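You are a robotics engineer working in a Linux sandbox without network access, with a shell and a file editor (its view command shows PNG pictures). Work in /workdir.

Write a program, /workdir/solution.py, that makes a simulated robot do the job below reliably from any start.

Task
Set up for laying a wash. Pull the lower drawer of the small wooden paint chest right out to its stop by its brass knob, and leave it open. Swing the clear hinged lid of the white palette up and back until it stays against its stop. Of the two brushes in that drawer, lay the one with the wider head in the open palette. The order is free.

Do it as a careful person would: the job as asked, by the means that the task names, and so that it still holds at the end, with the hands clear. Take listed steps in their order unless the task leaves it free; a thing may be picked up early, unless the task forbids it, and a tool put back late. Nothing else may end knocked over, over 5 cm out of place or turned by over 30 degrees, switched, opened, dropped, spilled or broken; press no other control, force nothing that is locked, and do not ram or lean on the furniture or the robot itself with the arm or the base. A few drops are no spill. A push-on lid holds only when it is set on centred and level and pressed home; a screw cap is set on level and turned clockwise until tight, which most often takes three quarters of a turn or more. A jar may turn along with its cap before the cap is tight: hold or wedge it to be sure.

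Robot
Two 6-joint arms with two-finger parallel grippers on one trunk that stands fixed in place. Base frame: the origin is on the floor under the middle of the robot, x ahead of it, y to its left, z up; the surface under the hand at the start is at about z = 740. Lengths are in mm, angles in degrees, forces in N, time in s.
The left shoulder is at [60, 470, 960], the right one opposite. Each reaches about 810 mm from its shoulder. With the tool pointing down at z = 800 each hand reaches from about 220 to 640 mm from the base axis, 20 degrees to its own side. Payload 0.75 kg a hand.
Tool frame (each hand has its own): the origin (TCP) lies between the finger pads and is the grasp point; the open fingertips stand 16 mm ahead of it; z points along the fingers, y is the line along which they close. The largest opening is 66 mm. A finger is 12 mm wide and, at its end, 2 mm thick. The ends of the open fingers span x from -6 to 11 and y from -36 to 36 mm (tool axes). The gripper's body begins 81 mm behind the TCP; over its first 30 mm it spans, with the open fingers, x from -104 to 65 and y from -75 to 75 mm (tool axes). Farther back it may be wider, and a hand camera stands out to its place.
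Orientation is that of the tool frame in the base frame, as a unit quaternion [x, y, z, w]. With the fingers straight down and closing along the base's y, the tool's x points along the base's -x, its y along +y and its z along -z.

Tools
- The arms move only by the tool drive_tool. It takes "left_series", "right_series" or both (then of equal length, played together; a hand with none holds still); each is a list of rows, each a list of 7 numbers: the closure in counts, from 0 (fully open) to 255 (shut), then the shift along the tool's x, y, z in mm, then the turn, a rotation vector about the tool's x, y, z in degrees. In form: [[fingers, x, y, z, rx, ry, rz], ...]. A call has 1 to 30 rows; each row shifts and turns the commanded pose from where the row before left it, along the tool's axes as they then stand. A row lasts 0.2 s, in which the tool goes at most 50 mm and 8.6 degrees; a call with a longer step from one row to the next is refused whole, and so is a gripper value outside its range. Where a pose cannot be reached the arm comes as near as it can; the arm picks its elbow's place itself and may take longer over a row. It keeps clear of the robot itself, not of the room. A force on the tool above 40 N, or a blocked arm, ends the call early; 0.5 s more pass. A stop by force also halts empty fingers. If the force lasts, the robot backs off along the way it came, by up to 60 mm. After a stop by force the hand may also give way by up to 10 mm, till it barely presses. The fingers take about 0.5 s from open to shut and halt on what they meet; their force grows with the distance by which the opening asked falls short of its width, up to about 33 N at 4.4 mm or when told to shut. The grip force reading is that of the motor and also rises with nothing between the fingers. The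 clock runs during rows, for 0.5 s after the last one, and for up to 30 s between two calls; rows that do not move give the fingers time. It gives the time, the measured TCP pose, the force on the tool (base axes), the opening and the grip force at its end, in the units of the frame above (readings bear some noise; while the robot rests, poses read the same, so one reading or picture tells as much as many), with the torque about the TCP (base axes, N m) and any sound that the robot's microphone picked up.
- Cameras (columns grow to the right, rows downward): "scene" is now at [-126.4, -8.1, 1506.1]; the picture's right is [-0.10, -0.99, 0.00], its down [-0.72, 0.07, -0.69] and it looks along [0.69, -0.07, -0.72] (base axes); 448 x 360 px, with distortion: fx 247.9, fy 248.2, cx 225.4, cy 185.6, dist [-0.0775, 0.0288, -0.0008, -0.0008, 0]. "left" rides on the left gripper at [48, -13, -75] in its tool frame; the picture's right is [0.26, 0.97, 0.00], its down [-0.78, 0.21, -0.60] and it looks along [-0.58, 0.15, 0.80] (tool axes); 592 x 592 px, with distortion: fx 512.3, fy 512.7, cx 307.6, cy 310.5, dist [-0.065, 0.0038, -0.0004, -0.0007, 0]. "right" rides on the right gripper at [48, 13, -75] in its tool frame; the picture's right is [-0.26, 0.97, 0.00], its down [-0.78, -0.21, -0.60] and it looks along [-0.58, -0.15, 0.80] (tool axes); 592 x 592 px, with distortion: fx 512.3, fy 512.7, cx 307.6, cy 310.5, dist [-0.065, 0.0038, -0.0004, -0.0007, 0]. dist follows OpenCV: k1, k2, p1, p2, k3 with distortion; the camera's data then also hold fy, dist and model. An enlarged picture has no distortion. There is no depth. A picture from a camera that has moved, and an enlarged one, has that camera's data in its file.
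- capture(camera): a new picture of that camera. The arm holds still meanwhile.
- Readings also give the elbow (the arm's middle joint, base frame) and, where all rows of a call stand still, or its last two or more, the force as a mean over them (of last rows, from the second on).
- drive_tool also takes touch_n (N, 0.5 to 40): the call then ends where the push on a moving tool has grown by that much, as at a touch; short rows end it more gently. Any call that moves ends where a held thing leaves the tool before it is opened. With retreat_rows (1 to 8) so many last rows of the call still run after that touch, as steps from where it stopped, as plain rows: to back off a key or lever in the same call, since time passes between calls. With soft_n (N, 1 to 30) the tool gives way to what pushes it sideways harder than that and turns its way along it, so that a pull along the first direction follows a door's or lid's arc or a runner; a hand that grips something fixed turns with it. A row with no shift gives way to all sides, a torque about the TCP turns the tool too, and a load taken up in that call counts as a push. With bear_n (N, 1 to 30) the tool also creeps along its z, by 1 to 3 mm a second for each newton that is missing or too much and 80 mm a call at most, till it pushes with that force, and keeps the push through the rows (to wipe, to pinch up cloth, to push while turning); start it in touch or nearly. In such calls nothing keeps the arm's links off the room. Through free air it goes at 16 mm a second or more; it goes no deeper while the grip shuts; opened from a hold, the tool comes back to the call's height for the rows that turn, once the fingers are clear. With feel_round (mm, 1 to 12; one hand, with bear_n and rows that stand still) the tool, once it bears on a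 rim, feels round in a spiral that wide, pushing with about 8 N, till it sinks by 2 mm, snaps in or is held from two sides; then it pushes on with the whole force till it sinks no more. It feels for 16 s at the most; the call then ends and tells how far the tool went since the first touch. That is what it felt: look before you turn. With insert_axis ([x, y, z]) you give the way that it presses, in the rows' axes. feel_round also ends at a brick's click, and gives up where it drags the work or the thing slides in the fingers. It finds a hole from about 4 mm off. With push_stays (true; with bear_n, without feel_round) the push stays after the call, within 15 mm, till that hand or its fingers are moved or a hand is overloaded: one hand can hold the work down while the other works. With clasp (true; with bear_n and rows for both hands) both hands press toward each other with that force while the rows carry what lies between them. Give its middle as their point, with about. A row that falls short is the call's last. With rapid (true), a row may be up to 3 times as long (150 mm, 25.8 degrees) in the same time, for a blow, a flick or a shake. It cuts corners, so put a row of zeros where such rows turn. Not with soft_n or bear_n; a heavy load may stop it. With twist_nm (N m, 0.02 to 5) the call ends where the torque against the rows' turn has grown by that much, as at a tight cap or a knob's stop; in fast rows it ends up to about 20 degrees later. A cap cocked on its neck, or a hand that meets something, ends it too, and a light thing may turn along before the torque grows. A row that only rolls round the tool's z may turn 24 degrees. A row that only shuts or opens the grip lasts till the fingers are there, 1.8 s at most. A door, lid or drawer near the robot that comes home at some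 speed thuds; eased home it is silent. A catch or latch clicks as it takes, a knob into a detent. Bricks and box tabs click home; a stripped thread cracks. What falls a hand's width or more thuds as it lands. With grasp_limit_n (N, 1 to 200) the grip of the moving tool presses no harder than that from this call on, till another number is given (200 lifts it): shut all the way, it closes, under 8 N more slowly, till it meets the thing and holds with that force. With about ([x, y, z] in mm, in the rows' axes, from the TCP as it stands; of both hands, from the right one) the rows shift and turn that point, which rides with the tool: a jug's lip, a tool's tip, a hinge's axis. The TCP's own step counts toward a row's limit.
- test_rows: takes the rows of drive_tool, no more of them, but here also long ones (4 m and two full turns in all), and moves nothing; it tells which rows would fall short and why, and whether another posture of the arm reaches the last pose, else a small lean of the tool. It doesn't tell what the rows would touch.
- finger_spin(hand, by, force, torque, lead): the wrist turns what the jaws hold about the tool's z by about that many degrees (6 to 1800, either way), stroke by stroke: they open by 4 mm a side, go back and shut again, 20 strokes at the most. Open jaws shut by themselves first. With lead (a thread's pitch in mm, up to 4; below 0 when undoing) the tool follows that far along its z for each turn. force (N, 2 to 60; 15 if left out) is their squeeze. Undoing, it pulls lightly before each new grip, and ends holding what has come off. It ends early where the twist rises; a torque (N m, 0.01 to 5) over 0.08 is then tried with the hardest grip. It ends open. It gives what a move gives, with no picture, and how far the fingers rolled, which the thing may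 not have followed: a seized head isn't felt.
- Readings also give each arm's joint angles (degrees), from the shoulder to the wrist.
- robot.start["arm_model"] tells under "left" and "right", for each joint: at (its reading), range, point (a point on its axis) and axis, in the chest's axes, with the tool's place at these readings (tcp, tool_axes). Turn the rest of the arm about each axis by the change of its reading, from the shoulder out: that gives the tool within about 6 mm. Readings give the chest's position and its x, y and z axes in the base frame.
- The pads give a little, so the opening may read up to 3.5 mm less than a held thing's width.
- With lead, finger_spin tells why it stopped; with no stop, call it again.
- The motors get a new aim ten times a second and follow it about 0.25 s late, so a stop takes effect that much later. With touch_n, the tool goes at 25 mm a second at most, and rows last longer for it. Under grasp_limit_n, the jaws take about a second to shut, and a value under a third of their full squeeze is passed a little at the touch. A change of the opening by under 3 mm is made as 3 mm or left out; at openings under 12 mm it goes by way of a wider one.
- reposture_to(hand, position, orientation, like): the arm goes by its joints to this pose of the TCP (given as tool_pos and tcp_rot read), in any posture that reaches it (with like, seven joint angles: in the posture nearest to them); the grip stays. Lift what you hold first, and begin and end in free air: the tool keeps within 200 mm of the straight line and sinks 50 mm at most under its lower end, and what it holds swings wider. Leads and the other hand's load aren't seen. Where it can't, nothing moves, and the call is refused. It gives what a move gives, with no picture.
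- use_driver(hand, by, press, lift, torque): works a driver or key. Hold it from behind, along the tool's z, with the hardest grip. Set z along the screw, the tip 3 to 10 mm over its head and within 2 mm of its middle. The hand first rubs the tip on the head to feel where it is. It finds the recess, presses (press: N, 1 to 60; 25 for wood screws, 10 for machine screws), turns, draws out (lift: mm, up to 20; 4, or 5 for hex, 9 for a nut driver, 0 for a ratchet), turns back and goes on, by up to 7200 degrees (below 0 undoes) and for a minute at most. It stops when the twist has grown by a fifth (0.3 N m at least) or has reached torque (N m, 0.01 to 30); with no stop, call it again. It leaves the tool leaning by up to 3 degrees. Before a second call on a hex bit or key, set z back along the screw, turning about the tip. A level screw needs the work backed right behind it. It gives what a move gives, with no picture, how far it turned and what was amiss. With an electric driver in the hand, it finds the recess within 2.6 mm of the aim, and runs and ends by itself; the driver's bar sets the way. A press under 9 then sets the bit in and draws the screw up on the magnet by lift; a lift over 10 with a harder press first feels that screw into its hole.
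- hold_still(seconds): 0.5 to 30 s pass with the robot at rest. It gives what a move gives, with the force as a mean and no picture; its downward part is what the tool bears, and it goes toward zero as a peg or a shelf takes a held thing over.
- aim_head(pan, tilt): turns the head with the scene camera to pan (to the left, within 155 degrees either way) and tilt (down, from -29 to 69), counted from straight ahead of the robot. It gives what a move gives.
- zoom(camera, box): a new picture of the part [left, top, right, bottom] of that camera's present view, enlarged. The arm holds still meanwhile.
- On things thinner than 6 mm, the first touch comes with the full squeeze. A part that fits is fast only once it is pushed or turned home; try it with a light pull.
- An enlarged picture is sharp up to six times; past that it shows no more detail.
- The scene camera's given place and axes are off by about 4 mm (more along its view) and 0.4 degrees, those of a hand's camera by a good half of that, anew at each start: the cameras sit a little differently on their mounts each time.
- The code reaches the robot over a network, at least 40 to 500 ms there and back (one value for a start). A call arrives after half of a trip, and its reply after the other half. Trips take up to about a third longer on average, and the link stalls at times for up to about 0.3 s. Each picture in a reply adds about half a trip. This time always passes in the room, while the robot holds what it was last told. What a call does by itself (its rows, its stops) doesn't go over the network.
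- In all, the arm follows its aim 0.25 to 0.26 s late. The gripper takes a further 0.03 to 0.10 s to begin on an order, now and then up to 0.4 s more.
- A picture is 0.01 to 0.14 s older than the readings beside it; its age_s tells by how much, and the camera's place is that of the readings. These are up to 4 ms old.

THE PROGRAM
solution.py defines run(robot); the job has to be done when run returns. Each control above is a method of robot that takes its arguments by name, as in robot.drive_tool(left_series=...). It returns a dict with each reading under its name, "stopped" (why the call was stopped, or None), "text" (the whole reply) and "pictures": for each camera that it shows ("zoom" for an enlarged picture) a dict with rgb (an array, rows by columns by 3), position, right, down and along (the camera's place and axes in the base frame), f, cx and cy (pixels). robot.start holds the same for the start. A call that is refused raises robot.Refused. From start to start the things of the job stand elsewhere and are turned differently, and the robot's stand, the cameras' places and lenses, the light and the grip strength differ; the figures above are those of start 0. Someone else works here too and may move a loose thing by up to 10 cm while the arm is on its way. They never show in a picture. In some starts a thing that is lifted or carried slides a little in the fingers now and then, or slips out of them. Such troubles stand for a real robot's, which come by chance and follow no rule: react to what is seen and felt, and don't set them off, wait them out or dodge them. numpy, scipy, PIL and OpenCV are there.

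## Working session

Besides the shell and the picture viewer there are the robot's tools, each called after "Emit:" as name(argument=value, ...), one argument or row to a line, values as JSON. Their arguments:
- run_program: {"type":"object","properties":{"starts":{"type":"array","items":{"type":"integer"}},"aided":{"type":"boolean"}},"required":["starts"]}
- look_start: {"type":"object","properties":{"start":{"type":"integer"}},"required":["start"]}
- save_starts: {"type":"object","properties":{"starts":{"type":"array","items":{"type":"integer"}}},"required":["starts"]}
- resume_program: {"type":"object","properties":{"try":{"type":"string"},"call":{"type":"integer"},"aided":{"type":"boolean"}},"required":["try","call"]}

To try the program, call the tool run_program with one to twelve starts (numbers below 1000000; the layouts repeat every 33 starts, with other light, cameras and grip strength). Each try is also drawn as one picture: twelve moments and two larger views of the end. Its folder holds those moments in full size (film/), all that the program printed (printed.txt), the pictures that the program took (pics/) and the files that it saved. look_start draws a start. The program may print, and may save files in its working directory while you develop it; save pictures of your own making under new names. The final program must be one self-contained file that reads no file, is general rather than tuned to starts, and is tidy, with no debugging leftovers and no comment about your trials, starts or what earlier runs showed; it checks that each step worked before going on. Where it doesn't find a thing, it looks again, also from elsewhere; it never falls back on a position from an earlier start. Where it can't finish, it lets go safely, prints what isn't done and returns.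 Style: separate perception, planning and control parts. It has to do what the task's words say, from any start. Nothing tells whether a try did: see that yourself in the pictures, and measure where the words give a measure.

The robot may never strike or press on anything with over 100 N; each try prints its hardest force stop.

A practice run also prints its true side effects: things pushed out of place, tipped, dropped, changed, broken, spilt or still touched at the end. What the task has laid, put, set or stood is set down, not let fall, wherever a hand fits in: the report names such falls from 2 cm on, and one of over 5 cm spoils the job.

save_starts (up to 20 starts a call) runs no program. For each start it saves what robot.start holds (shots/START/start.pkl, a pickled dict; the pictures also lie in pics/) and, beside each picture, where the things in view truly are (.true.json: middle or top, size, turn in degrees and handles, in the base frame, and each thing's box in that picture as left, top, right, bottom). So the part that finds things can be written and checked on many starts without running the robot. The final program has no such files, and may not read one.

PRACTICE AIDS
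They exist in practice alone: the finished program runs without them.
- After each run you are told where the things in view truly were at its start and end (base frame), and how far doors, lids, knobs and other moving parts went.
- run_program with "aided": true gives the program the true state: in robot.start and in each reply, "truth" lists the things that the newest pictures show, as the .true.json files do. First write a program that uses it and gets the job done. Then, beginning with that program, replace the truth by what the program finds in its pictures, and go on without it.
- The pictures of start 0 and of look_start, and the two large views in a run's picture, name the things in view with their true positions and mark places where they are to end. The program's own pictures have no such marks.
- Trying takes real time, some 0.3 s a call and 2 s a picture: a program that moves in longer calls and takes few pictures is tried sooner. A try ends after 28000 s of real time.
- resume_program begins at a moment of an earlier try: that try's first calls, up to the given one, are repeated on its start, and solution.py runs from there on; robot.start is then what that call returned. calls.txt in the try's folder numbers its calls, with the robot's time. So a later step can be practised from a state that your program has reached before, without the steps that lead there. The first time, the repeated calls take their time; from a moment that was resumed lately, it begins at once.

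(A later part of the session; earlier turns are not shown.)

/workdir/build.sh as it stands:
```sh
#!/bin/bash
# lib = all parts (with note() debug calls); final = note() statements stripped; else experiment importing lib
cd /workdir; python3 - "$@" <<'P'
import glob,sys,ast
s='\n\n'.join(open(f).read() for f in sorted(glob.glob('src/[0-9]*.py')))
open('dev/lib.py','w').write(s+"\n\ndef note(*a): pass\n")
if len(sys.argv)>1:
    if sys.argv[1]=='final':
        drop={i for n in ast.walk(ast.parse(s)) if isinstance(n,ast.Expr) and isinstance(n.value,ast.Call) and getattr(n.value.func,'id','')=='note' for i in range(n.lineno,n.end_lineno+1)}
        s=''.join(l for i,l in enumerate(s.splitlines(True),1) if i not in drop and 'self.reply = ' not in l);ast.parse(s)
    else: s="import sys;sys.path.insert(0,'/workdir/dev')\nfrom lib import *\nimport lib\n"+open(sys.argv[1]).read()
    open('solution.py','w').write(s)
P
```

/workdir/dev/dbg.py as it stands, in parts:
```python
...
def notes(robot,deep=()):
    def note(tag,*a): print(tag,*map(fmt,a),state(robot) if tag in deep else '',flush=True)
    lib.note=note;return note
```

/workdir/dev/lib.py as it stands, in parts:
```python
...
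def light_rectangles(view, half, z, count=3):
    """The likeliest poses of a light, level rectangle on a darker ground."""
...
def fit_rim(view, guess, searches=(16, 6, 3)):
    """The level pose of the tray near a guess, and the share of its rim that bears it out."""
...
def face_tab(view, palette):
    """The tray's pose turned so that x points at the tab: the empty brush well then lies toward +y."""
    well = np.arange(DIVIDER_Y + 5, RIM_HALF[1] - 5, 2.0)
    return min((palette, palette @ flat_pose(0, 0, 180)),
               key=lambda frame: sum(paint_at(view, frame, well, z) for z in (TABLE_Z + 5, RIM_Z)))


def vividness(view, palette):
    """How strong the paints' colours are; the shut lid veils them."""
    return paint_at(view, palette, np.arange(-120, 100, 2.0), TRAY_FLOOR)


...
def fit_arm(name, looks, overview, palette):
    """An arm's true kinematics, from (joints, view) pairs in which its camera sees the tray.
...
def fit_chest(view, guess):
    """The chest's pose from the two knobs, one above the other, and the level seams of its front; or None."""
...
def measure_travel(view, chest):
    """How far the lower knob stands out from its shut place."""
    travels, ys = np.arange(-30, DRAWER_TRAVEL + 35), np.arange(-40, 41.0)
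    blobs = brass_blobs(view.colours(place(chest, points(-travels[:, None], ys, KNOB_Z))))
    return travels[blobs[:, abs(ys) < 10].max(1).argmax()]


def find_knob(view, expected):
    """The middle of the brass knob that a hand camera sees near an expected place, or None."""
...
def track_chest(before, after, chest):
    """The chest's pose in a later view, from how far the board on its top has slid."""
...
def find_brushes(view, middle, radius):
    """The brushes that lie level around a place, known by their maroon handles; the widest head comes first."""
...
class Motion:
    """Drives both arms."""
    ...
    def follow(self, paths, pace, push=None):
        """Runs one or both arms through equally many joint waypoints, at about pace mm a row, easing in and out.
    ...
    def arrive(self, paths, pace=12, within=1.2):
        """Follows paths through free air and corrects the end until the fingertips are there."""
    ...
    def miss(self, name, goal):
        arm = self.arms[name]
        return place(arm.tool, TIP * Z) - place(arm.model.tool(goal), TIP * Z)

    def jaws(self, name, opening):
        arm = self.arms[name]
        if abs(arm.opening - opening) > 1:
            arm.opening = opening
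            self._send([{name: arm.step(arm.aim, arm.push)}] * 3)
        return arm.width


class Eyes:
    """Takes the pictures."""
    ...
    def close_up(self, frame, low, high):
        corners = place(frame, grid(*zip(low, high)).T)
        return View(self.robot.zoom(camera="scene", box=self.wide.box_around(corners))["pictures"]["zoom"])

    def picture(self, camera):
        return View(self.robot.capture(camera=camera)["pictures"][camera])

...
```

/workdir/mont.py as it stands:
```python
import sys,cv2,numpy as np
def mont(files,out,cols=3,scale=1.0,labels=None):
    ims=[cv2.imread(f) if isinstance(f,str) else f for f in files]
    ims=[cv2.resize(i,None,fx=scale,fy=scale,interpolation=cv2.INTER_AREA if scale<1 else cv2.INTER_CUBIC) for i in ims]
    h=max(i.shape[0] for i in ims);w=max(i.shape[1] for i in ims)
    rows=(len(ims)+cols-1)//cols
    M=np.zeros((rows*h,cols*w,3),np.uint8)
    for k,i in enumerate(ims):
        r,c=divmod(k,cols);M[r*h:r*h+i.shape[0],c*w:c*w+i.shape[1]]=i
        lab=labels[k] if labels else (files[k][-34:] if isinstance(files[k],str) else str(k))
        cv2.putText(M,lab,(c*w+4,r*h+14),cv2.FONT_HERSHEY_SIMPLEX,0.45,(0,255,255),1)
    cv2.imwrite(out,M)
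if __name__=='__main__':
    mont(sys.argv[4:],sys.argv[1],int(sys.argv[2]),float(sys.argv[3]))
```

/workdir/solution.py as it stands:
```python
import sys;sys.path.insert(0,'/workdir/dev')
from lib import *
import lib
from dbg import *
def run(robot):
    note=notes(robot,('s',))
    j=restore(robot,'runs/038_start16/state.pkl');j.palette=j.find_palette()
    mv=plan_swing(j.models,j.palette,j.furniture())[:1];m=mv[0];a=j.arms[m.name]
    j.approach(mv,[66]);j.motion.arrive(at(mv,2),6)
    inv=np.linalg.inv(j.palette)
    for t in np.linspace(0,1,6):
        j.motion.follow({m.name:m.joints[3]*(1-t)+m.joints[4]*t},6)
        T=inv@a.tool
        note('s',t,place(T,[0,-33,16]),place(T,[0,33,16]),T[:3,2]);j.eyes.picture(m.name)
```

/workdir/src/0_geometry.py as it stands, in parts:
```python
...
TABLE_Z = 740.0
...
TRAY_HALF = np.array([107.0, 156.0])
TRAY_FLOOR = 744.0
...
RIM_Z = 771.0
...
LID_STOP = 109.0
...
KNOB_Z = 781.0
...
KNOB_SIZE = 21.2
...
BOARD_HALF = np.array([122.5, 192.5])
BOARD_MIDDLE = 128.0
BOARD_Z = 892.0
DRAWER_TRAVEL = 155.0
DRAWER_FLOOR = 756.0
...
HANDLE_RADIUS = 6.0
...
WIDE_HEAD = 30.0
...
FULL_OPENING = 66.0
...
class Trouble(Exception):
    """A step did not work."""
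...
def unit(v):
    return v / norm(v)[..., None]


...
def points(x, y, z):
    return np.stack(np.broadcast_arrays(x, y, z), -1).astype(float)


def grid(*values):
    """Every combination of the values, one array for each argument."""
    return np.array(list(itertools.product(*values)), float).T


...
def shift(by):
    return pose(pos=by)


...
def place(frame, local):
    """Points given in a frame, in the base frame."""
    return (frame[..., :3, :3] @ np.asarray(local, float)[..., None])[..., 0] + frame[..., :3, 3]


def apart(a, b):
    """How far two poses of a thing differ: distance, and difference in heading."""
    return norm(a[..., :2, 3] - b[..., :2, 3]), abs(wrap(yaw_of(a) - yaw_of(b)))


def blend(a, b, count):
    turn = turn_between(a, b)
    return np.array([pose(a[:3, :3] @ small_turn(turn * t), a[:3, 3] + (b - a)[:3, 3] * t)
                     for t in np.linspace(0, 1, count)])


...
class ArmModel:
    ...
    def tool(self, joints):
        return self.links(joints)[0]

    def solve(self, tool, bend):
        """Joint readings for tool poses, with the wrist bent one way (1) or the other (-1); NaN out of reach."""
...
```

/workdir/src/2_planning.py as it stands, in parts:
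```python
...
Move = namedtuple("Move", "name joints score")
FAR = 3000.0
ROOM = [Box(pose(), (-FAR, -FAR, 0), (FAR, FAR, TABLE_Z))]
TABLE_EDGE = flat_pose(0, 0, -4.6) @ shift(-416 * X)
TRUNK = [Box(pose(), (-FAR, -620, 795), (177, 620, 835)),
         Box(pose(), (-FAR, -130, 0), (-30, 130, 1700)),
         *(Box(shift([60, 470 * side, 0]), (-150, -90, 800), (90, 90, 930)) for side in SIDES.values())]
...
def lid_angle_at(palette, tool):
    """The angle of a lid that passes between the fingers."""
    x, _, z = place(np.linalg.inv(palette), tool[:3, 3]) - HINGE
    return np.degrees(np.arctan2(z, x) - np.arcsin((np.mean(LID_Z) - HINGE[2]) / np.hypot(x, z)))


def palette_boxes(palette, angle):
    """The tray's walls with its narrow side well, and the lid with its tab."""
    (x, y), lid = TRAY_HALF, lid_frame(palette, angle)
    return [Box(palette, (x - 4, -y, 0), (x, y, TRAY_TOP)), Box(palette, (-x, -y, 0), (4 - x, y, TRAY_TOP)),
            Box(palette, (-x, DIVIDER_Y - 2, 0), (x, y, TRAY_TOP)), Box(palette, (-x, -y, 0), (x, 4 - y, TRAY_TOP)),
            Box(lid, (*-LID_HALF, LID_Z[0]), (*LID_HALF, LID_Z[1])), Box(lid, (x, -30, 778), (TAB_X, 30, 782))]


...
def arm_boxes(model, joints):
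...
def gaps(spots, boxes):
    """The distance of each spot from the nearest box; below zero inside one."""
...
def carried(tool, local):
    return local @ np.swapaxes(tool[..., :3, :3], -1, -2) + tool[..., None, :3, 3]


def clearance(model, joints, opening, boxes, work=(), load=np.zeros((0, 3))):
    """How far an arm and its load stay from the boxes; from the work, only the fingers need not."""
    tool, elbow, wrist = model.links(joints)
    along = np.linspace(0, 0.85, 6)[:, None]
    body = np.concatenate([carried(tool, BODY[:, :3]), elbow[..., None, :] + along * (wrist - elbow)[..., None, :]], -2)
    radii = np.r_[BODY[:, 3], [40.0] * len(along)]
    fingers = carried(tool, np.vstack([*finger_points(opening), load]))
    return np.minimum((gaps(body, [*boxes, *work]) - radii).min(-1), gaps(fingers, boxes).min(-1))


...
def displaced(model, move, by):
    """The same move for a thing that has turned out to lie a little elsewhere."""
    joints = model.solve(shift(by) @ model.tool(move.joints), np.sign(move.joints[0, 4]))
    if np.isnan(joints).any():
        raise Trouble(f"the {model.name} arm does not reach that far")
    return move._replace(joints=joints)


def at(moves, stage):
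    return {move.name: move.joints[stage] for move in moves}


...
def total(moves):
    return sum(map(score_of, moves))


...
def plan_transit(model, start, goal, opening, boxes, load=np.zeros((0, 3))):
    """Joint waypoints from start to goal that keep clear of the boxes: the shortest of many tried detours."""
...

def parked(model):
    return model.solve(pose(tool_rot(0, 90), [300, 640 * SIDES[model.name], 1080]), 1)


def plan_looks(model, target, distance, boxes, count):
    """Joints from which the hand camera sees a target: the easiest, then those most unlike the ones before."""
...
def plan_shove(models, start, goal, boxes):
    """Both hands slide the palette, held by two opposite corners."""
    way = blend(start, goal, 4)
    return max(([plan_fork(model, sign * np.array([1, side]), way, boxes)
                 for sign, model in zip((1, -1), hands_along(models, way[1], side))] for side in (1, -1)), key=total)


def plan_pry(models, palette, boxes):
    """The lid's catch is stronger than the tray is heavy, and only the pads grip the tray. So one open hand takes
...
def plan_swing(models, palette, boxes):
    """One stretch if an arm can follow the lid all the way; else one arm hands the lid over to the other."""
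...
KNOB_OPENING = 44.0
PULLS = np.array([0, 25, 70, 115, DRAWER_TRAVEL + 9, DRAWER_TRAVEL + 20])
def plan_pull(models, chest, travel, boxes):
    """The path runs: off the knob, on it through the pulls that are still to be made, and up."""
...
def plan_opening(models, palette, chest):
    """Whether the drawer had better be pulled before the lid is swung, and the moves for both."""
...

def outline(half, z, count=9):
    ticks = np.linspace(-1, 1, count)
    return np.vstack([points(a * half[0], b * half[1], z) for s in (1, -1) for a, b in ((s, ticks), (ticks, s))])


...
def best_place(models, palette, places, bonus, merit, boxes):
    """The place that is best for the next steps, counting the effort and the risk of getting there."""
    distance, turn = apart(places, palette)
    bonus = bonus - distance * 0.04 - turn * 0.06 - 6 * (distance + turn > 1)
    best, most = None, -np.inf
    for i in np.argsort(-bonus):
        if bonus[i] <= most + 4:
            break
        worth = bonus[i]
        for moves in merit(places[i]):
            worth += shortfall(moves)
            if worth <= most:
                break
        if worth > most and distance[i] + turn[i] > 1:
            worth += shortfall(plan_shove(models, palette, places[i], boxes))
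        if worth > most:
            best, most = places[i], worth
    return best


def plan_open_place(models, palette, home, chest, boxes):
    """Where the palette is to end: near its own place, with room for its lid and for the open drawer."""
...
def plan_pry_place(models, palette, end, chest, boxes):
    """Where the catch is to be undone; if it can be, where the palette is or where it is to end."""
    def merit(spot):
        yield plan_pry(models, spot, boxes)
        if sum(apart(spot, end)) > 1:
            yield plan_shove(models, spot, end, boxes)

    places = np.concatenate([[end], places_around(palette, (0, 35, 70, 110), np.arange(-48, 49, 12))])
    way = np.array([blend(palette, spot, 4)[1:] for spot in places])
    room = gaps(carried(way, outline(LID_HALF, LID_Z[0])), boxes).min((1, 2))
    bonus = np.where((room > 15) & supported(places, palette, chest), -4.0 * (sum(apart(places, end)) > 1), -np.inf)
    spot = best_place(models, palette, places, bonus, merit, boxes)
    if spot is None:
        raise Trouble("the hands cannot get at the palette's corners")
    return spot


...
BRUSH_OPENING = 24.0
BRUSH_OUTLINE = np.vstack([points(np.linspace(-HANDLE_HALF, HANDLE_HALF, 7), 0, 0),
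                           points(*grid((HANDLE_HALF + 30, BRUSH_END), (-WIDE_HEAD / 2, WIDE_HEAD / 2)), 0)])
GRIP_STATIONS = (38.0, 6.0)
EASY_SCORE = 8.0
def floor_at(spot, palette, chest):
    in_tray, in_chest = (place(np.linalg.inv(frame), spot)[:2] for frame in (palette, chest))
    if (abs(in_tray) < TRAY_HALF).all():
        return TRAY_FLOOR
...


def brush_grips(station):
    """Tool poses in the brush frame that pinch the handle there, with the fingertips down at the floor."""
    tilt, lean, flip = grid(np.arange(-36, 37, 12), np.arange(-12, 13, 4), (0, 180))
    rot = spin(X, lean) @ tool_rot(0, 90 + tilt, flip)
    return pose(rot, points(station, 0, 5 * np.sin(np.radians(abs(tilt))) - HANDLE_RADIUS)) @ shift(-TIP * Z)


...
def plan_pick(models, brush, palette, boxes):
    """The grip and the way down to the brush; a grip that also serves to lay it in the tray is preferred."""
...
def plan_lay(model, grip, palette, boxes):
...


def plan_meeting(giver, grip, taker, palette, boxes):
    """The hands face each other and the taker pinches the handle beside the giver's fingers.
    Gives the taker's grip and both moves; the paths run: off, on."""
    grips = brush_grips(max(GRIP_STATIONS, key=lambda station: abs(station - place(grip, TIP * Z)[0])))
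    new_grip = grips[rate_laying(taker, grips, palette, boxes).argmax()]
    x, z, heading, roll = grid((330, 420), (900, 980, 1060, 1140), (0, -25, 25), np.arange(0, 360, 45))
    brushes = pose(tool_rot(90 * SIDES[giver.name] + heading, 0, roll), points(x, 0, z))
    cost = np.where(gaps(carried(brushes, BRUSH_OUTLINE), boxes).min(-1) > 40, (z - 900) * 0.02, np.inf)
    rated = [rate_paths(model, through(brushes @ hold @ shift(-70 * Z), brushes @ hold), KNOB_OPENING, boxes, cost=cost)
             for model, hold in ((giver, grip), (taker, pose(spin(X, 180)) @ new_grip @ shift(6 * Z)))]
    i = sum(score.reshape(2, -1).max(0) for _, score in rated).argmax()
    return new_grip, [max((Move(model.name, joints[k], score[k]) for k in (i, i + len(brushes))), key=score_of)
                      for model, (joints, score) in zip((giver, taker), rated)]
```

```bash
cd /workdir && python3 - <<'E'
s=open('src/2_planning.py').read()
s=s.replace('''    cost = np.where(gaps(carried(brushes, BRUSH_OUTLINE), boxes)''','''    boxes = [*boxes, *ROOM]
    cost = np.where(gaps(carried(brushes, BRUSH_OUTLINE), boxes)''')
open('src/2_planning.py','w').write(s)
E
cat > src/4_job.py <<'E'
# ======================================================================================
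# The job
# ======================================================================================

HEAD_POSES = ((5, 52), (35, 55), (-25, 52), (5, 40))
PRY_FORCES = (17, 19, 15, 21)
SHOVE_FORCE = 5
MOST_TROUBLES = 9


class Job:
    """Looks at the scene, does the next step that is missing, and looks again."""

    def __init__(self, robot):
        self.motion = Motion(robot)
        self.arms = self.motion.arms
        self.eyes = Eyes(robot)
        self.pry_forces = itertools.cycle(PRY_FORCES)
        self.palette = self.home = self.chest = self.board = self.veiled = self.brush = None
        self.holder = self.grip = None
        self.lid_angle = self.travel = self.press_down = 0.0
        self.touched = self.unlatched = self.pulled = False

    # ---- getting about ----

    @property
    def models(self):
        return {name: arm.model for name, arm in self.arms.items()}

    def other(self, arm):
        return next(other for other in self.arms.values() if other is not arm)

    def furniture(self):
        return furniture(self.chest, self.travel)

    def things(self):
        return TRUNK if self.home is None else [*self.furniture(), *palette_boxes(self.palette, self.lid_angle)]

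    def obstacles(self, arm):
        return [*ROOM, *self.things(), *arm_boxes(self.other(arm).model, self.other(arm).joints)]

    def go(self, arm, joints):
        load = place(np.linalg.inv(self.grip), BRUSH_OUTLINE) if arm is self.holder else NO_LOAD
        for waypoint in plan_transit(arm.model, arm.joints, joints, arm.width, self.obstacles(arm), load)[1:]:
            self.motion.follow({arm.name: waypoint}, 28)

    def begin(self, move, opening=None):
        if move.score == -np.inf:
            raise Trouble("the next move is out of reach")
        if opening is not None:
            self.motion.jaws(move.name, opening)
        self.go(self.arms[move.name], move.joints[0])

    def park(self):
        for arm in self.arms.values():
            if abs(arm.joints - parked(arm.model)).max() > 8:
                self.go(arm, parked(arm.model))

    def withdraw(self):
        """After a trouble, takes the fingers back from whatever they are at."""
        if self.holder and not holds_brush(self.holder.width):
            self.holder = None
        for arm in self.arms.values():
            if arm is not self.holder and arm.opening == 0:
                self.motion.jaws(arm.name, arm.width + 14)
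            self.motion.arrive({arm.name: plan_escape(arm.model, arm.joints, arm.width, self.obstacles(arm))}, 8, 20)

    # ---- looking ----

    def palette_view(self, palette):
        return self.eyes.close_up(palette, (-135, -185, RIM_Z), (135, 185, RIM_Z))

    def board_view(self):
        return self.eyes.close_up(self.chest, (-70, -130, BOARD_Z), (320, 270, BOARD_Z))

    def look_from_hand(self, spot):
        arm = self.other(self.holder) if self.holder else self.arms["left" if spot[1] > 0 else "right"]
        for joints in plan_looks(arm.model, spot, 330, self.obstacles(arm), 2):
            self.motion.jaws(arm.name, FULL_OPENING)
            self.go(arm, joints)
            yield self.eyes.from_hand(arm)

    def find_palette(self):
        known = [] if self.palette is None else [self.palette]
        for guess in known + light_rectangles(self.eyes.overview(), TRAY_HALF + 3, RIM_Z - 6):
            view = self.palette_view(guess)
            palette, share = fit_rim(view, guess)
            if share > 0.6:
                return face_tab(view, palette)
        raise Trouble("the palette is not to be seen")

    def find_chest(self):
        for board in light_rectangles(self.eyes.overview(), BOARD_HALF, BOARD_Z):
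            guess = board @ shift(-BOARD_MIDDLE * X)
            chest = fit_chest(self.eyes.close_up(guess, (0, -200, TABLE_Z), (20, 200, BOARD_Z)), guess)
            if chest is not None:
                return chest
        raise Trouble("the paint chest is not to be seen")

    def follow_chest(self):
        before, self.board = self.board, self.board_view()
        self.chest = track_chest(before, self.board, self.chest)

    def find_brush(self):
        """Looks in the palette, in the drawer and over the table, and then again with the hand cameras."""
        spots = [place(self.palette, TRAY_FLOOR * Z), place(self.chest, [-50, 0, DRAWER_FLOOR]),
                 *points(*grid((350, 550), (-200, 0, 200, -400, 400)), TABLE_Z)]
        from_head = ((spot, self.eyes.close_up(shift(spot), (-170, -190, 0), (170, 190, 0))) for spot in spots)
        from_hand = ((spot, view) for spot in spots[1::-1] for view in self.look_from_hand(spot))
        for spot, view in itertools.chain(from_head, from_hand):
            for brush in find_brushes(view, spot + HANDLE_RADIUS * Z, 200):
                note("brush", brush.frame, brush.frame[2, 3], brush.width)
                if brush.width > 0.6 * WIDE_HEAD and floor_at(brush.frame[:3, 3], self.palette, self.chest) == spot[2]:
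                    return brush.frame
        raise Trouble("the wide brush is not to be seen")

    def first_look(self):
        for pan, tilt in HEAD_POSES:
            self.eyes.turn(pan, tilt)
            with contextlib.suppress(Trouble):
                self.chest, self.palette = self.find_chest(), self.find_palette()
                self.home, self.veiled = self.palette, vividness(self.palette_view(self.palette), self.palette)
                return
        raise Trouble("the palette and the paint chest are not both to be seen")

    def survey(self):
        """Sees where everything is and how far the job has got. If someone else has moved the palette,
        its own place moves with it."""
        self.park()
        if self.home is None:
            self.first_look()
        before, self.palette = self.palette, self.find_palette()
        if not self.touched:
            self.home = self.palette @ np.linalg.inv(before) @ self.home
        self.touched = False
        clear = vividness(self.palette_view(self.palette), self.palette) / self.veiled
        self.lid_angle = LID_STOP if clear > 1.18 else 0.0
        if self.travel < 5:
            with contextlib.suppress(Trouble):
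                self.chest = self.find_chest()
            self.board = self.board_view()
        else:
            self.follow_chest()
        self.travel = measure_travel(self.eyes.close_up(self.chest, (-200, -90, KNOB_Z), (40, 90, KNOB_Z)), self.chest)
        self.pulled &= self.travel > DRAWER_TRAVEL - 10
        if self.pulled:
            self.travel = DRAWER_TRAVEL
        note("survey", self.palette, self.chest, clear, self.travel)
        self.brush = None
        if self.pulled and self.lid_angle and not self.holder:
            self.brush = self.find_brush()
            self.park()

    def calibrate(self):
        """Learns where the fingers of one arm truly are, from pictures of the palette."""
        arm = next(arm for arm in self.arms.values() if arm.model is arm.nominal)
        overview = self.palette_view(self.palette)
        looks = []
        for joints in plan_looks(arm.nominal, place(self.palette, RIM_Z * Z), 330, self.obstacles(arm), 6):
            self.go(arm, joints)
            looks.append((arm.joints, self.eyes.picture(arm.name)))
        self.park()
        self.confirm_palette()
        model, share = fit_arm(arm.name, looks, overview, self.palette)
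        note("cal", share)
        if share < 0.55:
            raise Trouble(f"the {arm.name} hand's pictures of the palette do not agree")
        arm.model = model

    # ---- the palette ----

    def confirm_palette(self, within=5.0):
        palette, share = fit_rim(self.palette_view(self.palette), self.palette)
        if share < 0.25 or mismatch(palette, self.palette) > within:
            note("confirm", share, mismatch(palette, self.palette))
            raise Trouble("the palette does not lie as it did")

    def approach(self, moves):
        for move in sorted(moves, key=score_of):
            self.begin(move, FULL_OPENING)
        self.confirm_palette()
        self.motion.arrive(at(moves, 1))
        self.confirm_palette()
        self.touched = True

    def clasp(self, moves, force, pace):
        """Both hands press toward each other all through their moves, and then leave."""
        def squeeze(stage, force):
            paths = at(moves, stage)
            front, rear = (self.arms[name].model.tool(np.atleast_2d(path)[-1]) for name, path in paths.items())
            across = unit((rear - front)[:3, 3] * [1, 1, 0])
            self.motion.follow(paths, pace, dict(zip(paths, force * np.array([across - 0.12 * Z, -across]))))

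        self.approach(moves)
        for stage, share in ((2, 0.15), (2, 1), (slice(3, -2), 1), (-3, 0)):
            squeeze(stage, force * share)
        self.motion.arrive(at(moves, -2), 6, within=5)
        self.motion.arrive(at(moves, -1), within=10)

    def shove(self, goal):
        moves = plan_shove(self.models, self.palette, goal, self.furniture())
        note("shove", goal, moves)
        self.clasp(moves, SHOVE_FORCE, 6)

    def unlatch(self):
        end = plan_open_place(self.models, self.palette, self.home, self.chest, self.furniture())
        spot = plan_pry_place(self.models, self.palette, end, self.chest, self.furniture())
        if mismatch(spot, self.palette) > NEAR_ENOUGH:
            self.shove(spot)
        else:
            moves = plan_pry(self.models, self.palette, self.furniture())
            note("pry", moves)
            self.clasp(moves, next(self.pry_forces), 4)
            self.unlatched = True

    def swing(self):
        """Swings the lid to its stop. If the tray rises with it, the catch still holds: it is set down again."""
        moves = plan_swing(self.models, self.palette, self.furniture())
        note("swing", moves)
        if total(moves) == -np.inf:
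            raise Trouble("no arm can follow the lid")
        lift, last = moves[:1], moves[-1:]
        self.approach(lift)
        self.unlatched = False
        self.motion.arrive(at(lift, 2), 6)
        self.motion.follow(at(lift, [3, 4]), 6)
        try:
            self.confirm_palette(16)
        except Trouble:
            self.motion.arrive(at(lift, [3, 2, 1]), 5, within=5)
            raise
        self.motion.follow(at(lift, slice(5, -1)), 10)
        if len(moves) > 1:
            self.lid_angle = lid_angle_at(self.palette, self.arms[lift[0].name].tool) - 5
            self.begin(last[0], FULL_OPENING)
            self.motion.arrive(at(last, 1))
            self.motion.follow(at(last, slice(2, 6)), 8)
            self.motion.arrive(at(lift, -1), 8, within=10)
            self.motion.follow(at(last, slice(6, -1)), 10)
        self.lid_angle = LID_STOP
        self.motion.arrive(at(last, -1), 8, within=10)

    def open_up(self):
        """Makes room for the lid and the drawer if need be, and opens the one that had better come first."""
        spot = plan_open_place(self.models, self.palette, self.home, self.chest, self.furniture())
        if mismatch(spot, self.palette) > NEAR_ENOUGH:
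            self.shove(spot)
        elif not self.pulled and plan_opening(self.models, self.palette, self.chest)[0]:
            self.pull()
        else:
            self.swing()

    # ---- the drawer ----

    def pull(self):
        """Pulls a little beyond the drawer's travel. The chest is light: if it comes along early,
        the next pull bears down on the knob to keep it in place."""
        move = plan_pull(self.models, self.chest, self.travel, [*TRUNK, *palette_boxes(self.palette, self.lid_angle)])
        arm, chest = self.arms[move.name], self.chest
        self.begin(move, KNOB_OPENING)
        self.motion.arrive(at([move], 0))
        expected = place(chest, [-self.travel, 0, KNOB_Z])
        knob = find_knob(self.eyes.from_hand(arm), expected)
        if knob is None:
            raise Trouble("the knob is not where it was")
        self.confirm_palette()
        moves = [displaced(arm.model, move, knob - expected)]
        self.motion.arrive(at(moves, 1), 7)
        if abs(self.motion.jaws(arm.name, 0) - KNOB_SIZE) > 5:
            raise Trouble("the fingers missed the knob")
        for stage in range(2, len(PULLS)):
            self.motion.follow(at(moves, stage), 8, {arm.name: -self.press_down * Z})
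            self.follow_chest()
            self.travel = -place(np.linalg.inv(self.chest), arm.tool[:3, 3])[0]
            if mismatch(self.chest, chest) > 15:
                self.press_down += 8
                raise Trouble("the chest came along with its drawer")
        if abs(arm.width - KNOB_SIZE) > 5:
            raise Trouble("the knob slipped out of the fingers")
        note("pulled", move, knob - expected, self.travel, mismatch(self.chest, chest))
        self.motion.follow(at(moves, -3), 8)
        self.motion.jaws(arm.name, KNOB_OPENING)
        self.travel, self.pulled = DRAWER_TRAVEL, True
        self.motion.arrive(at(moves, [-2, -1]), 8, within=10)

    # ---- the brush ----

    def check_hold(self, arm):
        note("hold", arm.name, arm.width)
        if not holds_brush(arm.width):
            raise Trouble("the brush is not between the fingers")

    def pick(self):
        grip, move = plan_pick(self.models, self.brush, self.palette, self.things())
        arm = self.arms[move.name]
        self.begin(move, FULL_OPENING)
        self.motion.arrive(at([move], 0))
        seen = [np.linalg.inv(self.brush) @ brush.frame
                for brush in find_brushes(self.eyes.from_hand(arm), self.brush[:3, 3], 130)]
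        note("pick", move, seen)
        aside = [frame[1, 3] + (GRIP_STATIONS[0] - frame[0, 3]) * frame[1, 0] / frame[0, 0]
                 for frame in seen if abs(frame[1, 3]) < 12 and abs(frame[0, 3]) < 45 and abs(frame[1, 0]) < 0.14]
        if not aside:
            raise Trouble("the brush is not where it was")
        moves = [displaced(arm.model, move, aside[0] * self.brush[:3, 1])]
        self.motion.jaws(arm.name, BRUSH_OPENING)
        self.motion.arrive(at(moves, [1, 2]), 8)
        self.motion.arrive(at(moves, 3), 5, within=3)
        self.motion.jaws(arm.name, 0)
        self.check_hold(arm)
        self.holder, self.grip = arm, grip
        self.motion.follow(at(moves, [2, 1, 0]), 8)
        self.check_hold(arm)

    def hand_over(self):
        giver, taker = self.holder, self.other(self.holder)
        grip, (give, take) = plan_meeting(giver.model, self.grip, taker.model, self.palette, self.things())
        note("meet", give, take)
        self.begin(give)
        self.motion.arrive(at([give], 1))
        self.check_hold(giver)
        self.begin(take, KNOB_OPENING)
        self.motion.arrive(at([take], 1), 7)
        self.motion.jaws(taker.name, 0)
        self.check_hold(taker)
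        self.holder, self.grip = taker, grip
        self.motion.jaws(giver.name, KNOB_OPENING)
        self.motion.arrive(at([give], 0), 8, within=10)
        self.go(giver, parked(giver.model))

    def set_down(self, move):
        self.check_hold(self.holder)
        self.motion.arrive(at([move], [1, 2]), 8)
        self.motion.arrive(at([move], 3), 5, within=5)
        note("down", self.motion.miss(move.name, move.joints[3]))
        self.motion.jaws(move.name, BRUSH_OPENING)
        self.holder = None
        self.motion.arrive(at([move], [2, 1, 0]), 8, within=10)

    def move_brush(self):
        if not self.holder:
            self.pick()
        if plan_lay(self.holder.model, self.grip, self.palette, self.things()).score < EASY_SCORE:
            self.hand_over()
        move = plan_lay(self.holder.model, self.grip, self.palette, self.things())
        note("lay", move)
        self.begin(move)
        self.confirm_palette()
        self.set_down(move)

    # ---- the whole ----

    def missing(self):
        laid = self.brush is not None and lies_in_tray(self.brush, self.palette)
        parts = (("the lid is not open", self.lid_angle == LID_STOP), ("the drawer is not pulled out", self.pulled),
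                 ("the wide brush is not in the palette", laid))
        return [text for text, done in parts if not done]

    def next_step(self):
        if any(arm.model is arm.nominal for arm in self.arms.values()):
            return self.calibrate
        if not self.lid_angle:
            return self.open_up if self.unlatched else self.unlatch
        return self.move_brush if self.pulled else self.pull

    def give_up(self):
        self.withdraw()
        self.park()


def run(robot):
    job = Job(robot)
    troubles = 0
    for _ in range(30):
        try:
            if troubles:
                job.withdraw()
            job.survey()
            if not job.missing() or troubles == MOST_TROUBLES:
                break
            job.next_step()()
        except (Trouble, robot.Refused) as trouble:
            print("Trouble:", trouble)
            troubles += 1
            if troubles > MOST_TROUBLES:
                break
    with contextlib.suppress(Trouble, robot.Refused):
        job.give_up()
    print("Not done: " + "; ".join(job.missing()) if job.missing() else "Done.")
E
python3 - <<'E'
s=open('/workdir/src/2_planning.py').read()
s=s.replace("load=np.zeros((0, 3))","load=NO_LOAD").replace("FAR = 3000.0\n","FAR = 3000.0\nNO_LOAD = np.zeros((0, 3))\n")
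s=s.replace('''def parked(model):''','''def plan_escape(model, joints, opening, boxes):
    """A short way back and up for a hand that is close to something."""
    if clearance(model, joints, opening, boxes) < 20:
        for back, up in ((60, 40), (30, 60), (0, 70), (60, 0), (25, 25)):
            tools = shift(points(0, 0, [0, 0, up])) @ model.tool(joints) @ shift(points(0, 0, [-back / 2, -back, -back]))
            path = model.solve(tools, np.sign(joints[4]))
            room = clearance(model, np.vstack([joints, path]), opening, boxes)
            if abs(path - joints).max() < 45 and room.min() > min(room[0], 8) - 4:
                return path
    return joints


def parked(model):''')
s=s.replace('''def brush_grips(''','''def lies_in_tray(brush, palette):
    return (abs(place(np.linalg.inv(palette) @ brush, BRUSH_OUTLINE)[:, :2]) < TRAY_HALF + 4).all()


def holds_brush(width):
    return 4 < width < 2 * HANDLE_RADIUS + 5


def brush_grips(''')
s=s.replace('''def outline(half''','''NEAR_ENOUGH = 10.0


def outline(half''')
s=s.replace('''    bonus = bonus - distance * 0.04 - turn * 0.06 - 6 * (distance + turn > 1)
''','''    away = mismatch(places, palette) > NEAR_ENOUGH
    bonus = bonus - distance * 0.04 - turn * 0.06 - 6 * away
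''')
s=s.replace("if worth > most and distance[i] + turn[i] > 1:","if worth > most and away[i]:")
s=s.replace("if sum(apart(spot, end)) > 1:","if mismatch(spot, end) > NEAR_ENOUGH:")
s=s.replace("-4.0 * (sum(apart(places, end)) > 1)","-4.0 * (mismatch(places, end) > 1)")
open('/workdir/src/2_planning.py','w').write(s)
s=open('/workdir/src/0_geometry.py').read()
s=s.replace('''def blend(''','''def mismatch(a, b):
    """About how far the corners of a thing the size of the palette differ between two poses."""
    distance, turn = apart(a, b)
    return distance + 3 * turn


def blend(''')
open('/workdir/src/0_geometry.py','w').write(s)
E
cat > dev/e_run.py <<'E'
from dbg import *
def run(robot):
    notes(robot,('survey','down'))
    lib.run(robot)
E
./build.sh dev/e_run.py
```

```text
(no output)
```

Emit:
run_program(
  starts=[23,15,10],
  aided=true,
)

```text
start 23: the program ran to its end; ended at 1150 s after 573 calls; force stops 0; side effects: palette lid is still touched; picture: runs/040_start23/film.png
truly, at the start (base frame, mm): lower paint drawer middle [735.0, -240.0, 769.0], slid to 0.0 (shut 0.0, open 155.0); palette lid middle [417.0, -8.0, 784.0], turned to -0.0 degrees (shut 0.0, open 109.0); palette middle [414.0, -7.0, 756.0], turned -11.0 degrees; test board middle [755.0, -237.0, 890.0], turned -175.0 degrees; upper paint drawer middle [735.0, -240.0, 835.0], slid to 0.0 (shut 0.0, open 155.0)
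truly, at the end (base frame, mm): lower paint drawer middle [576.0, -254.0, 769.0], slid to 154.6 (shut 0.0, open 155.0); palette lid middle [211.0, 48.0, 854.0], turned to 108.1 degrees (shut 0.0, open 109.0); wide wash brush middle [542.0, -329.0, 762.0], turned -83.0 degrees; palette middle [384.0, 3.0, 756.0], turned -15.0 degrees
truly, parts that move: lower paint drawer slides from 0 (shut) to 155 (open) mm: 0 at the start, 0 to 155 on the way, 154.6 at the end; palette lid turns from 0 (shut) to 109 (open) degrees: -0 at the start, -0 to 109 on the way, 108.1 at the end; upper paint drawer slides from 0 (shut) to 155 (open) mm: 0 at the start, 0 to 0 on the way, 0 at the end; easel frame turns from 0 (shut) to 7 (open) degrees: 0 at the start, 0 to 0 on the way, 0 at the end
-14.8> <621 -236 y4.2> 1.3 155.0 T[383 3 756 y-15.0 t0 lid 108.0 dr 154.8]
brush <602 -216 y-84.0> 762.0 12.0 
brush <475 42 y-32.0> 746.0 0.00 
brush <619 -223 y-84.0> 746.0 12.0 
brush <562 -400 y-90.0> 746.0 0.00 
brush <616 -196 y94.0> 746.0 47.2 
brush <331 29 y56.0> 746.0 13.0 
brush <342 32 y-94.0> 746.0 0.00 
brush <619 -197 y92.0> 746.0 0.00 
brush <608 -179 y104.0> 746.0 0.00 
brush <539 -285 y-84.0> 762.0 26.4 
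pick r1 [<48 0 y-180.0>] 
Trouble: the brush is not where it was
survey <384 17 y-14.7> <621 -236 y4.2> 1.3 155.0 T[383 3 756 y-15.0 t0 lid 108.0 dr 154.8]
brush <602 -216 y-84.0> 762.0 12.0 
brush <478 41 y-30.0> 746.0 0.00 
brush <619 -223 y-84.0> 746.0 12.0 
brush <332 28 y58.0> 746.0 13.0 
brush <614 -192 y-90.0> 746.0 0.00 
brush <342 32 y-94.0> 746.0 0.00 
brush <619 -197 y92.0> 746.0 0.00 
brush <608 -179 y104.0> 746.0 0.00 
brush <629 -209 y82.0> 746.0 0.00 
brush <539 -285 y-84.0> 762.0 28.0 
pick r1 [<50 0 y-180.0>] 
Trouble: the brush is not where it was
survey <384 17 y-14.7> <621 -236 y4.2> 1.3 155.0 T[383 3 756 y-15.0 t0 lid 108.0 dr 154.7]
brush <602 -216 y-84.0> 762.0 12.0 
brush <465 48 y-30.0> 746.0 0.00 
brush <619 -223 y-84.0> 746.0 12.0 
brush <331 29 y56.0> 746.0 13.6 
brush <614 -200 y-90.0> 746.0 0.00 
brush <342 32 y-94.0> 746.0 0.00 
brush <619 -197 y92.0> 746.0 0.00 
brush <608 -179 y104.0> 746.0 0.00 
brush <629 -209 y82.0> 746.0 0.00 
brush <539 -284 y-82.0> 762.0 25.0 
pick r1 [<50 0 y-180.0>] 
Trouble: the brush is not where it was
survey <384 17 y-14.7> <621 -236 y4.2> 1.3 155.0 T[383 3 756 y-15.0 t0 lid 108.0 dr 154.7]
brush <602 -216 y-84.0> 762.0 12.4 
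brush <478 41 y-30.0> 746.0 0.00 
brush <619 -223 y-84.0> 746.0 12.0 
brush <331 29 y56.0> 746.0 13.0 
brush <615 -198 y-88.0> 746.0 0.00 
brush <342 30 y-94.0> 746.0 0.00 
brush <619 -197 y92.0> 746.0 0.00 
brush <608 -179 y104.0> 746.0 0.00 
brush <629 -209 y82.0> 746.0 0.00 
brush <539 -285 y-84.0> 762.0 30.0 
pick r1 [<48 0 y-180.0>] 
Trouble: the brush is not where it was
survey <384 17 y-14.7> <621 -236 y4.2> 1.3 155.0 T[384 3 756 y-15.0 t0 lid 108.1 dr 154.6]
brush <602 -216 y-84.0> 762.0 12.4 
brush <475 42 y-32.0> 746.0 0.00 
brush <619 -223 y-84.0> 746.0 12.0 
brush <615 -198 y92.0> 746.0 45.2 
brush <332 28 y58.0> 746.0 13.0 
brush <342 30 y-94.0> 746.0 0.00 
brush <619 -197 y92.0> 746.0 0.00 
brush <608 -179 y104.0> 746.0 0.00 
brush <629 -209 y82.0> 746.0 0.00 
brush <539 -285 y-84.0> 762.0 27.4 
Not done: the wide brush is not in the palette

start 15: the program ran to its end; ended at 715 s after 268 calls; force stops 0; side effects: none; picture: runs/040_start15/film.png
truly, at the start (base frame, mm): lower paint drawer middle [784.0, -191.0, 769.0], slid to 0.0 (shut 0.0, open 155.0); palette lid middle [414.0, 217.0, 784.0], turned to -0.0 degrees (shut 0.0, open 109.0); palette middle [416.0, 220.0, 756.0], turned -128.0 degrees
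truly, at the end (base frame, mm): lower paint drawer middle [626.0, -207.0, 769.0], slid to 155.0 (shut 0.0, open 155.0); palette lid middle [527.0, 362.0, 853.0], turned to 109.0 degrees (shut 0.0, open 109.0); wide wash brush middle [406.0, 226.0, 750.0], turned 140.0 degrees; palette middle [418.0, 219.0, 756.0], turned -127.0 degrees
truly, parts that move: lower paint drawer slides from 0 (shut) to 155 (open) mm: 0 at the start, 0 to 155 on the way, 155 at the end; palette lid turns from 0 (shut) to 109 (open) degrees: -0 at the start, -0 to 109 on the way, 109 at the end; upper paint drawer slides from 0 (shut) to 155 (open) mm: 0 at the start, 0 to 0 on the way, 0 at the end
survey <412 214 y-127.9> <665 -202 y4.3> 1.0 2.0 T[416 220 756 y-128.0 t0 lid -0.0 dr 0.0]
cal 0.94 
survey <412 214 y-127.9> <663 -202 y4.3> 1.0 0.00 T[416 220 756 y-128.0 t0 lid -0.0 dr 0.0]
cal 0.94 
survey <412 214 y-127.9> <664 -201 y4.3> 1.0 2.0 T[416 220 756 y-128.0 t0 lid -0.0 dr 0.0]
pry [r21 l23] 
survey <413 213 y-127.7> <662 -201 y4.3> 1.1 0.00 T[418 219 756 y-127.0 t0 lid 2.6 dr 0.0]
swing [r17 l41] 
survey <413 213 y-127.6> <663 -202 y4.3> 1.4 1.0 T[418 219 756 y-127.0 t0 lid 109.0 dr 0.0]
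pulled r26 [4.5 -8.2 -3.9] 154.2 4.1 
survey <413 213 y-127.6> <660 -203 y4.3> 1.4 155.0 T[418 219 756 y-127.0 t0 lid 109.0 dr 155.0]
brush <596 -182 y-86.0> 762.0 26.0 
pick r10 [<-16 -1 y-178.0> <8 48 y2.0> <-0 181 y136.0>] 
hold right 9.2 
hold right 9.5 
meet r22 l24 
hold right 9.2 
hold left 6.2 
lay l25 
hold left 6.0 
down [0.88 -0.25 2.5] T[418 219 756 y-127.0 t0 lid 109.0 dr 155.0]
survey <413 213 y-127.6> <660 -203 y4.3> 1.5 155.0 T[418 219 756 y-127.0 t0 lid 109.0 dr 155.0]
brush <426 200 y140.0> 750.0 24.0 
Done.

start 10: the program ran to its end; ended at 1165 s after 387 calls; force stops 5, the hardest at 48 N; side effects: none; picture: runs/040_start10/film.png
truly, at the start (base frame, mm): lower paint drawer middle [835.0, -240.0, 769.0], slid to 0.0 (shut 0.0, open 155.0); palette lid middle [451.0, -10.0, 784.0], turned to -0.0 degrees (shut 0.0, open 109.0); palette middle [450.0, -7.0, 756.0], turned -70.0 degrees
truly, at the end (base frame, mm): lower paint drawer middle [675.0, -256.0, 769.0], slid to 155.0 (shut 0.0, open 155.0); palette lid middle [345.0, 134.0, 853.0], turned to 109.0 degrees (shut 0.0, open 109.0); wide wash brush middle [441.0, -22.0, 751.0], turned -176.0 degrees; palette middle [449.0, -14.0, 756.0], turned -55.0 degrees
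truly, parts that move: lower paint drawer slides from 0 (shut) to 155 (open) mm: 0 at the start, 0 to 155 on the way, 155 at the end; palette lid turns from 0 (shut) to 109 (open) degrees: -0 at the start, -0 to 109 on the way, 109 at the end; upper paint drawer slides from 0 (shut) to 155 (open) mm: 0 at the start, 0 to 0 on the way, 0 at the end
survey <457 -2 y-69.6> <734 -247 y4.6> 1.00 1.0 T[450 -7 756 y-70.0 t0 lid -0.0 dr 0.0]
cal 0.93 
survey <457 -2 y-69.7> <734 -247 y4.6> 1.0 1.0 T[450 -7 756 y-70.0 t0 lid -0.0 dr 0.0]
cal 0.94 
survey <457 -2 y-69.6> <734 -247 y4.6> 1.0 1.0 T[450 -7 756 y-70.0 t0 lid -0.0 dr 0.0]
pry [r22 l20] 
Trouble: stopped in row 6 (left hand): the force on the tool passed its limit at 46 N (the readings are from after the stop); the commanded pose is now the measured one
survey <464 -7 y-71.4> <734 -247 y4.6> 1.0 1.0 T[457 -12 756 y-71.0 t0 lid -0.0 dr 0.0]
pry [r22 l20] 
Trouble: stopped in row 4 (left hand): the force on the tool passed its limit at 40 N (the readings are from after the stop); the commanded pose is now the measured one
survey <470 -12 y-73.0> <734 -247 y4.6> 1.0 1.0 T[463 -17 756 y-73.0 t0 lid -0.0 dr 0.0]
pry [r22 l20] 
Trouble: stopped in row 3 (left hand): the force on the tool passed its limit at 48 N (the readings are from after the stop); the commanded pose is now the measured one
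survey <473 -17 y-74.4> <734 -247 y4.6> 1.0 2.0 T[466 -22 756 y-74.0 t0 lid -0.0 dr 0.0]
pry [r22 l18] 
Trouble: stopped in row 4 (left hand): the force on the tool passed its limit at 42 N (the readings are from after the stop); the commanded pose is now the measured one
survey <476 -22 y-75.7> <734 -247 y4.6> 1.0 1.0 T[469 -26 756 y-76.0 t0 lid -0.0 dr 0.0]
pry [r22 l15] 
Trouble: stopped in row 7 (left hand): the force on the tool passed its limit at 40 N (the readings are from after the stop); the commanded pose is now the measured one
survey <479 -26 y-76.8> <734 -247 y4.6> 1.0 1.0 T[472 -31 756 y-77.0 t0 lid -0.0 dr 0.0]
shove <453 -11 y-52.8> [r21 l12] 
survey <454 -10 y-54.1> <734 -247 y4.6> 0.98 1.0 T[447 -15 756 y-54.0 t0 lid -0.0 dr 0.0]
pry [r22 l23] 
survey <456 -9 y-54.8> <734 -247 y4.6> 0.94 1.0 T[449 -14 756 y-55.0 t0 lid 2.6 dr 0.0]
swing [r26] 
survey <456 -9 y-54.8> <734 -247 y4.6> 1.3 2.0 T[449 -14 756 y-55.0 t0 lid 109.0 dr 0.0]
pulled r22 [1.5 0.88 -2.5] 158.4 3.2 
survey <456 -9 y-54.8> <729 -248 y4.6> 1.3 155.0 T[449 -14 756 y-55.0 t0 lid 109.0 dr 155.0]
brush <663 -225 y-86.0> 762.0 25.0 
pick r2 [<20 -2 y-0.0> <120 60 y12.0> <30 47 y2.0>] 
hold right 9.3 
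hold right 9.0 
lay r22 
hold right 9.0 
down [0.50 0.23 3.0] T[449 -14 756 y-55.0 t0 lid 109.0 dr 155.0]
survey <456 -9 y-54.8> <729 -248 y4.6> 1.4 155.0 T[449 -14 756 y-55.0 t0 lid 109.0 dr 155.0]
brush <481 -15 y-176.0> 750.0 21.4 
Done.
```

```bash
cd /workdir; head -32 runs/040_start23/printed.txt | cut -c1-140; sed -n 78,100p runs/040_start10/calls.txt | tr '\n' ';'; ls runs/040_start23/pics/*right.png | sed -n 8,11p;  python3 mont.py v/a.png 3 0.8 $(ls runs/040_start23/pics/*right.png | sed -n 9,12p) $(ls runs/040_start15/pics/*right.png | tail -1) $(ls runs/040_start10/pics/*right.png | tail -1)
```

```text
survey <414 7 y-10.8> <625 -235 y4.2> 1.0 0.00 T[414 -7 756 y-11.0 t0 lid -0.0 dr 0.0]
cal 0.94 
survey <414 7 y-10.8> <626 -236 y4.2> 1.0 1.0 T[414 -7 756 y-11.0 t0 lid -0.0 dr 0.0]
cal 0.96 
survey <414 7 y-10.9> <625 -235 y4.2> 1.0 0.00 T[414 -7 756 y-11.0 t0 lid -0.0 dr 0.0]
shove <414 7 y-22.9> [r23 l23] 
survey <411 9 y-23.1> <626 -236 y4.2> 0.99 1.0 T[410 -5 756 y-23.0 t0 lid -0.0 dr 0.0]
pry [r21 l23] 
survey <411 8 y-24.6> <626 -236 y4.2> 0.96 1.0 T[411 -7 756 y-25.0 t0 lid 2.6 dr 0.0]
shove <422 20 y-10.9> [r23 l23] 
survey <423 23 y-11.8> <626 -236 y4.2> 0.99 1.0 T[422 8 756 y-12.0 t0 lid 2.6 dr 0.0]
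swing [l25] 
survey <419 11 y-10.8> <625 -235 y4.2> 1.3 0.00 T[418 -3 756 y-11.0 t0 lid 109.0 dr 0.0]
pulled r27 [3.7 1.1 -2.6] 152.5 4.0 
survey <383 17 y-14.8> <621 -236 y4.2> 1.3 155.0 T[383 3 756 y-15.0 t0 lid 107.8 dr 155.0]
brush <602 -216 y-84.0> 762.0 11.0 
brush <475 42 y-32.0> 746.0 0.00 
brush <619 -223 y-84.0> 746.0 12.0 
brush <562 -400 y-90.0> 746.0 0.00 
brush <616 -196 y94.0> 746.0 46.8 
brush <332 28 y58.0> 746.0 13.0 
brush <342 30 y-94.0> 746.0 0.00 
brush <619 -197 y92.0> 746.0 0.00 
brush <608 -179 y104.0> 746.0 0.00 
brush <539 -285 y-84.0> 762.0 26.4 
pick r1 [<50 0 y-180.0>] 
Trouble: the brush is not where it was
survey <384 17 y-14.7> <621 -236 y4.2> 1.3 155.0 T[383 3 756 y-15.0 t0 lid 107.8 dr 154.9]
brush <602 -216 y-84.0> 762.0 11.0 
brush <478 41 y-30.0> 746.0 0.00 
brush <619 -223 y-84.0> 746.0 12.0 
brush <562 -400 y-90.0> 746.0 0.00 
78 247.5 s drive_tool;79 253.6 s drive_tool;80 254.0 s capture;81 259.5 s drive_tool;82 265.6 s drive_tool;83 265.9 s zoom;84 267.6 s capture;85 269.0 s zoom;86 269.5 s zoom;87 270.1 s capture;88 271.4 s zoom;89 272.5 s zoom;90 273.0 s zoom;91 273.6 s capture;92 279.2 s drive_tool;93 284.7 s drive_tool;94 289.9 s drive_tool;95 295.8 s drive_tool;96 296.1 s zoom;97 301.8 s drive_tool;98 303.9 s drive_tool;99 307.1 s drive_tool;100 311.2 s drive_tool;runs/040_start23/pics/257_right.png
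runs/040_start23/pics/305_right.png
runs/040_start23/pics/315_right.png
runs/040_start23/pics/340_right.png
```

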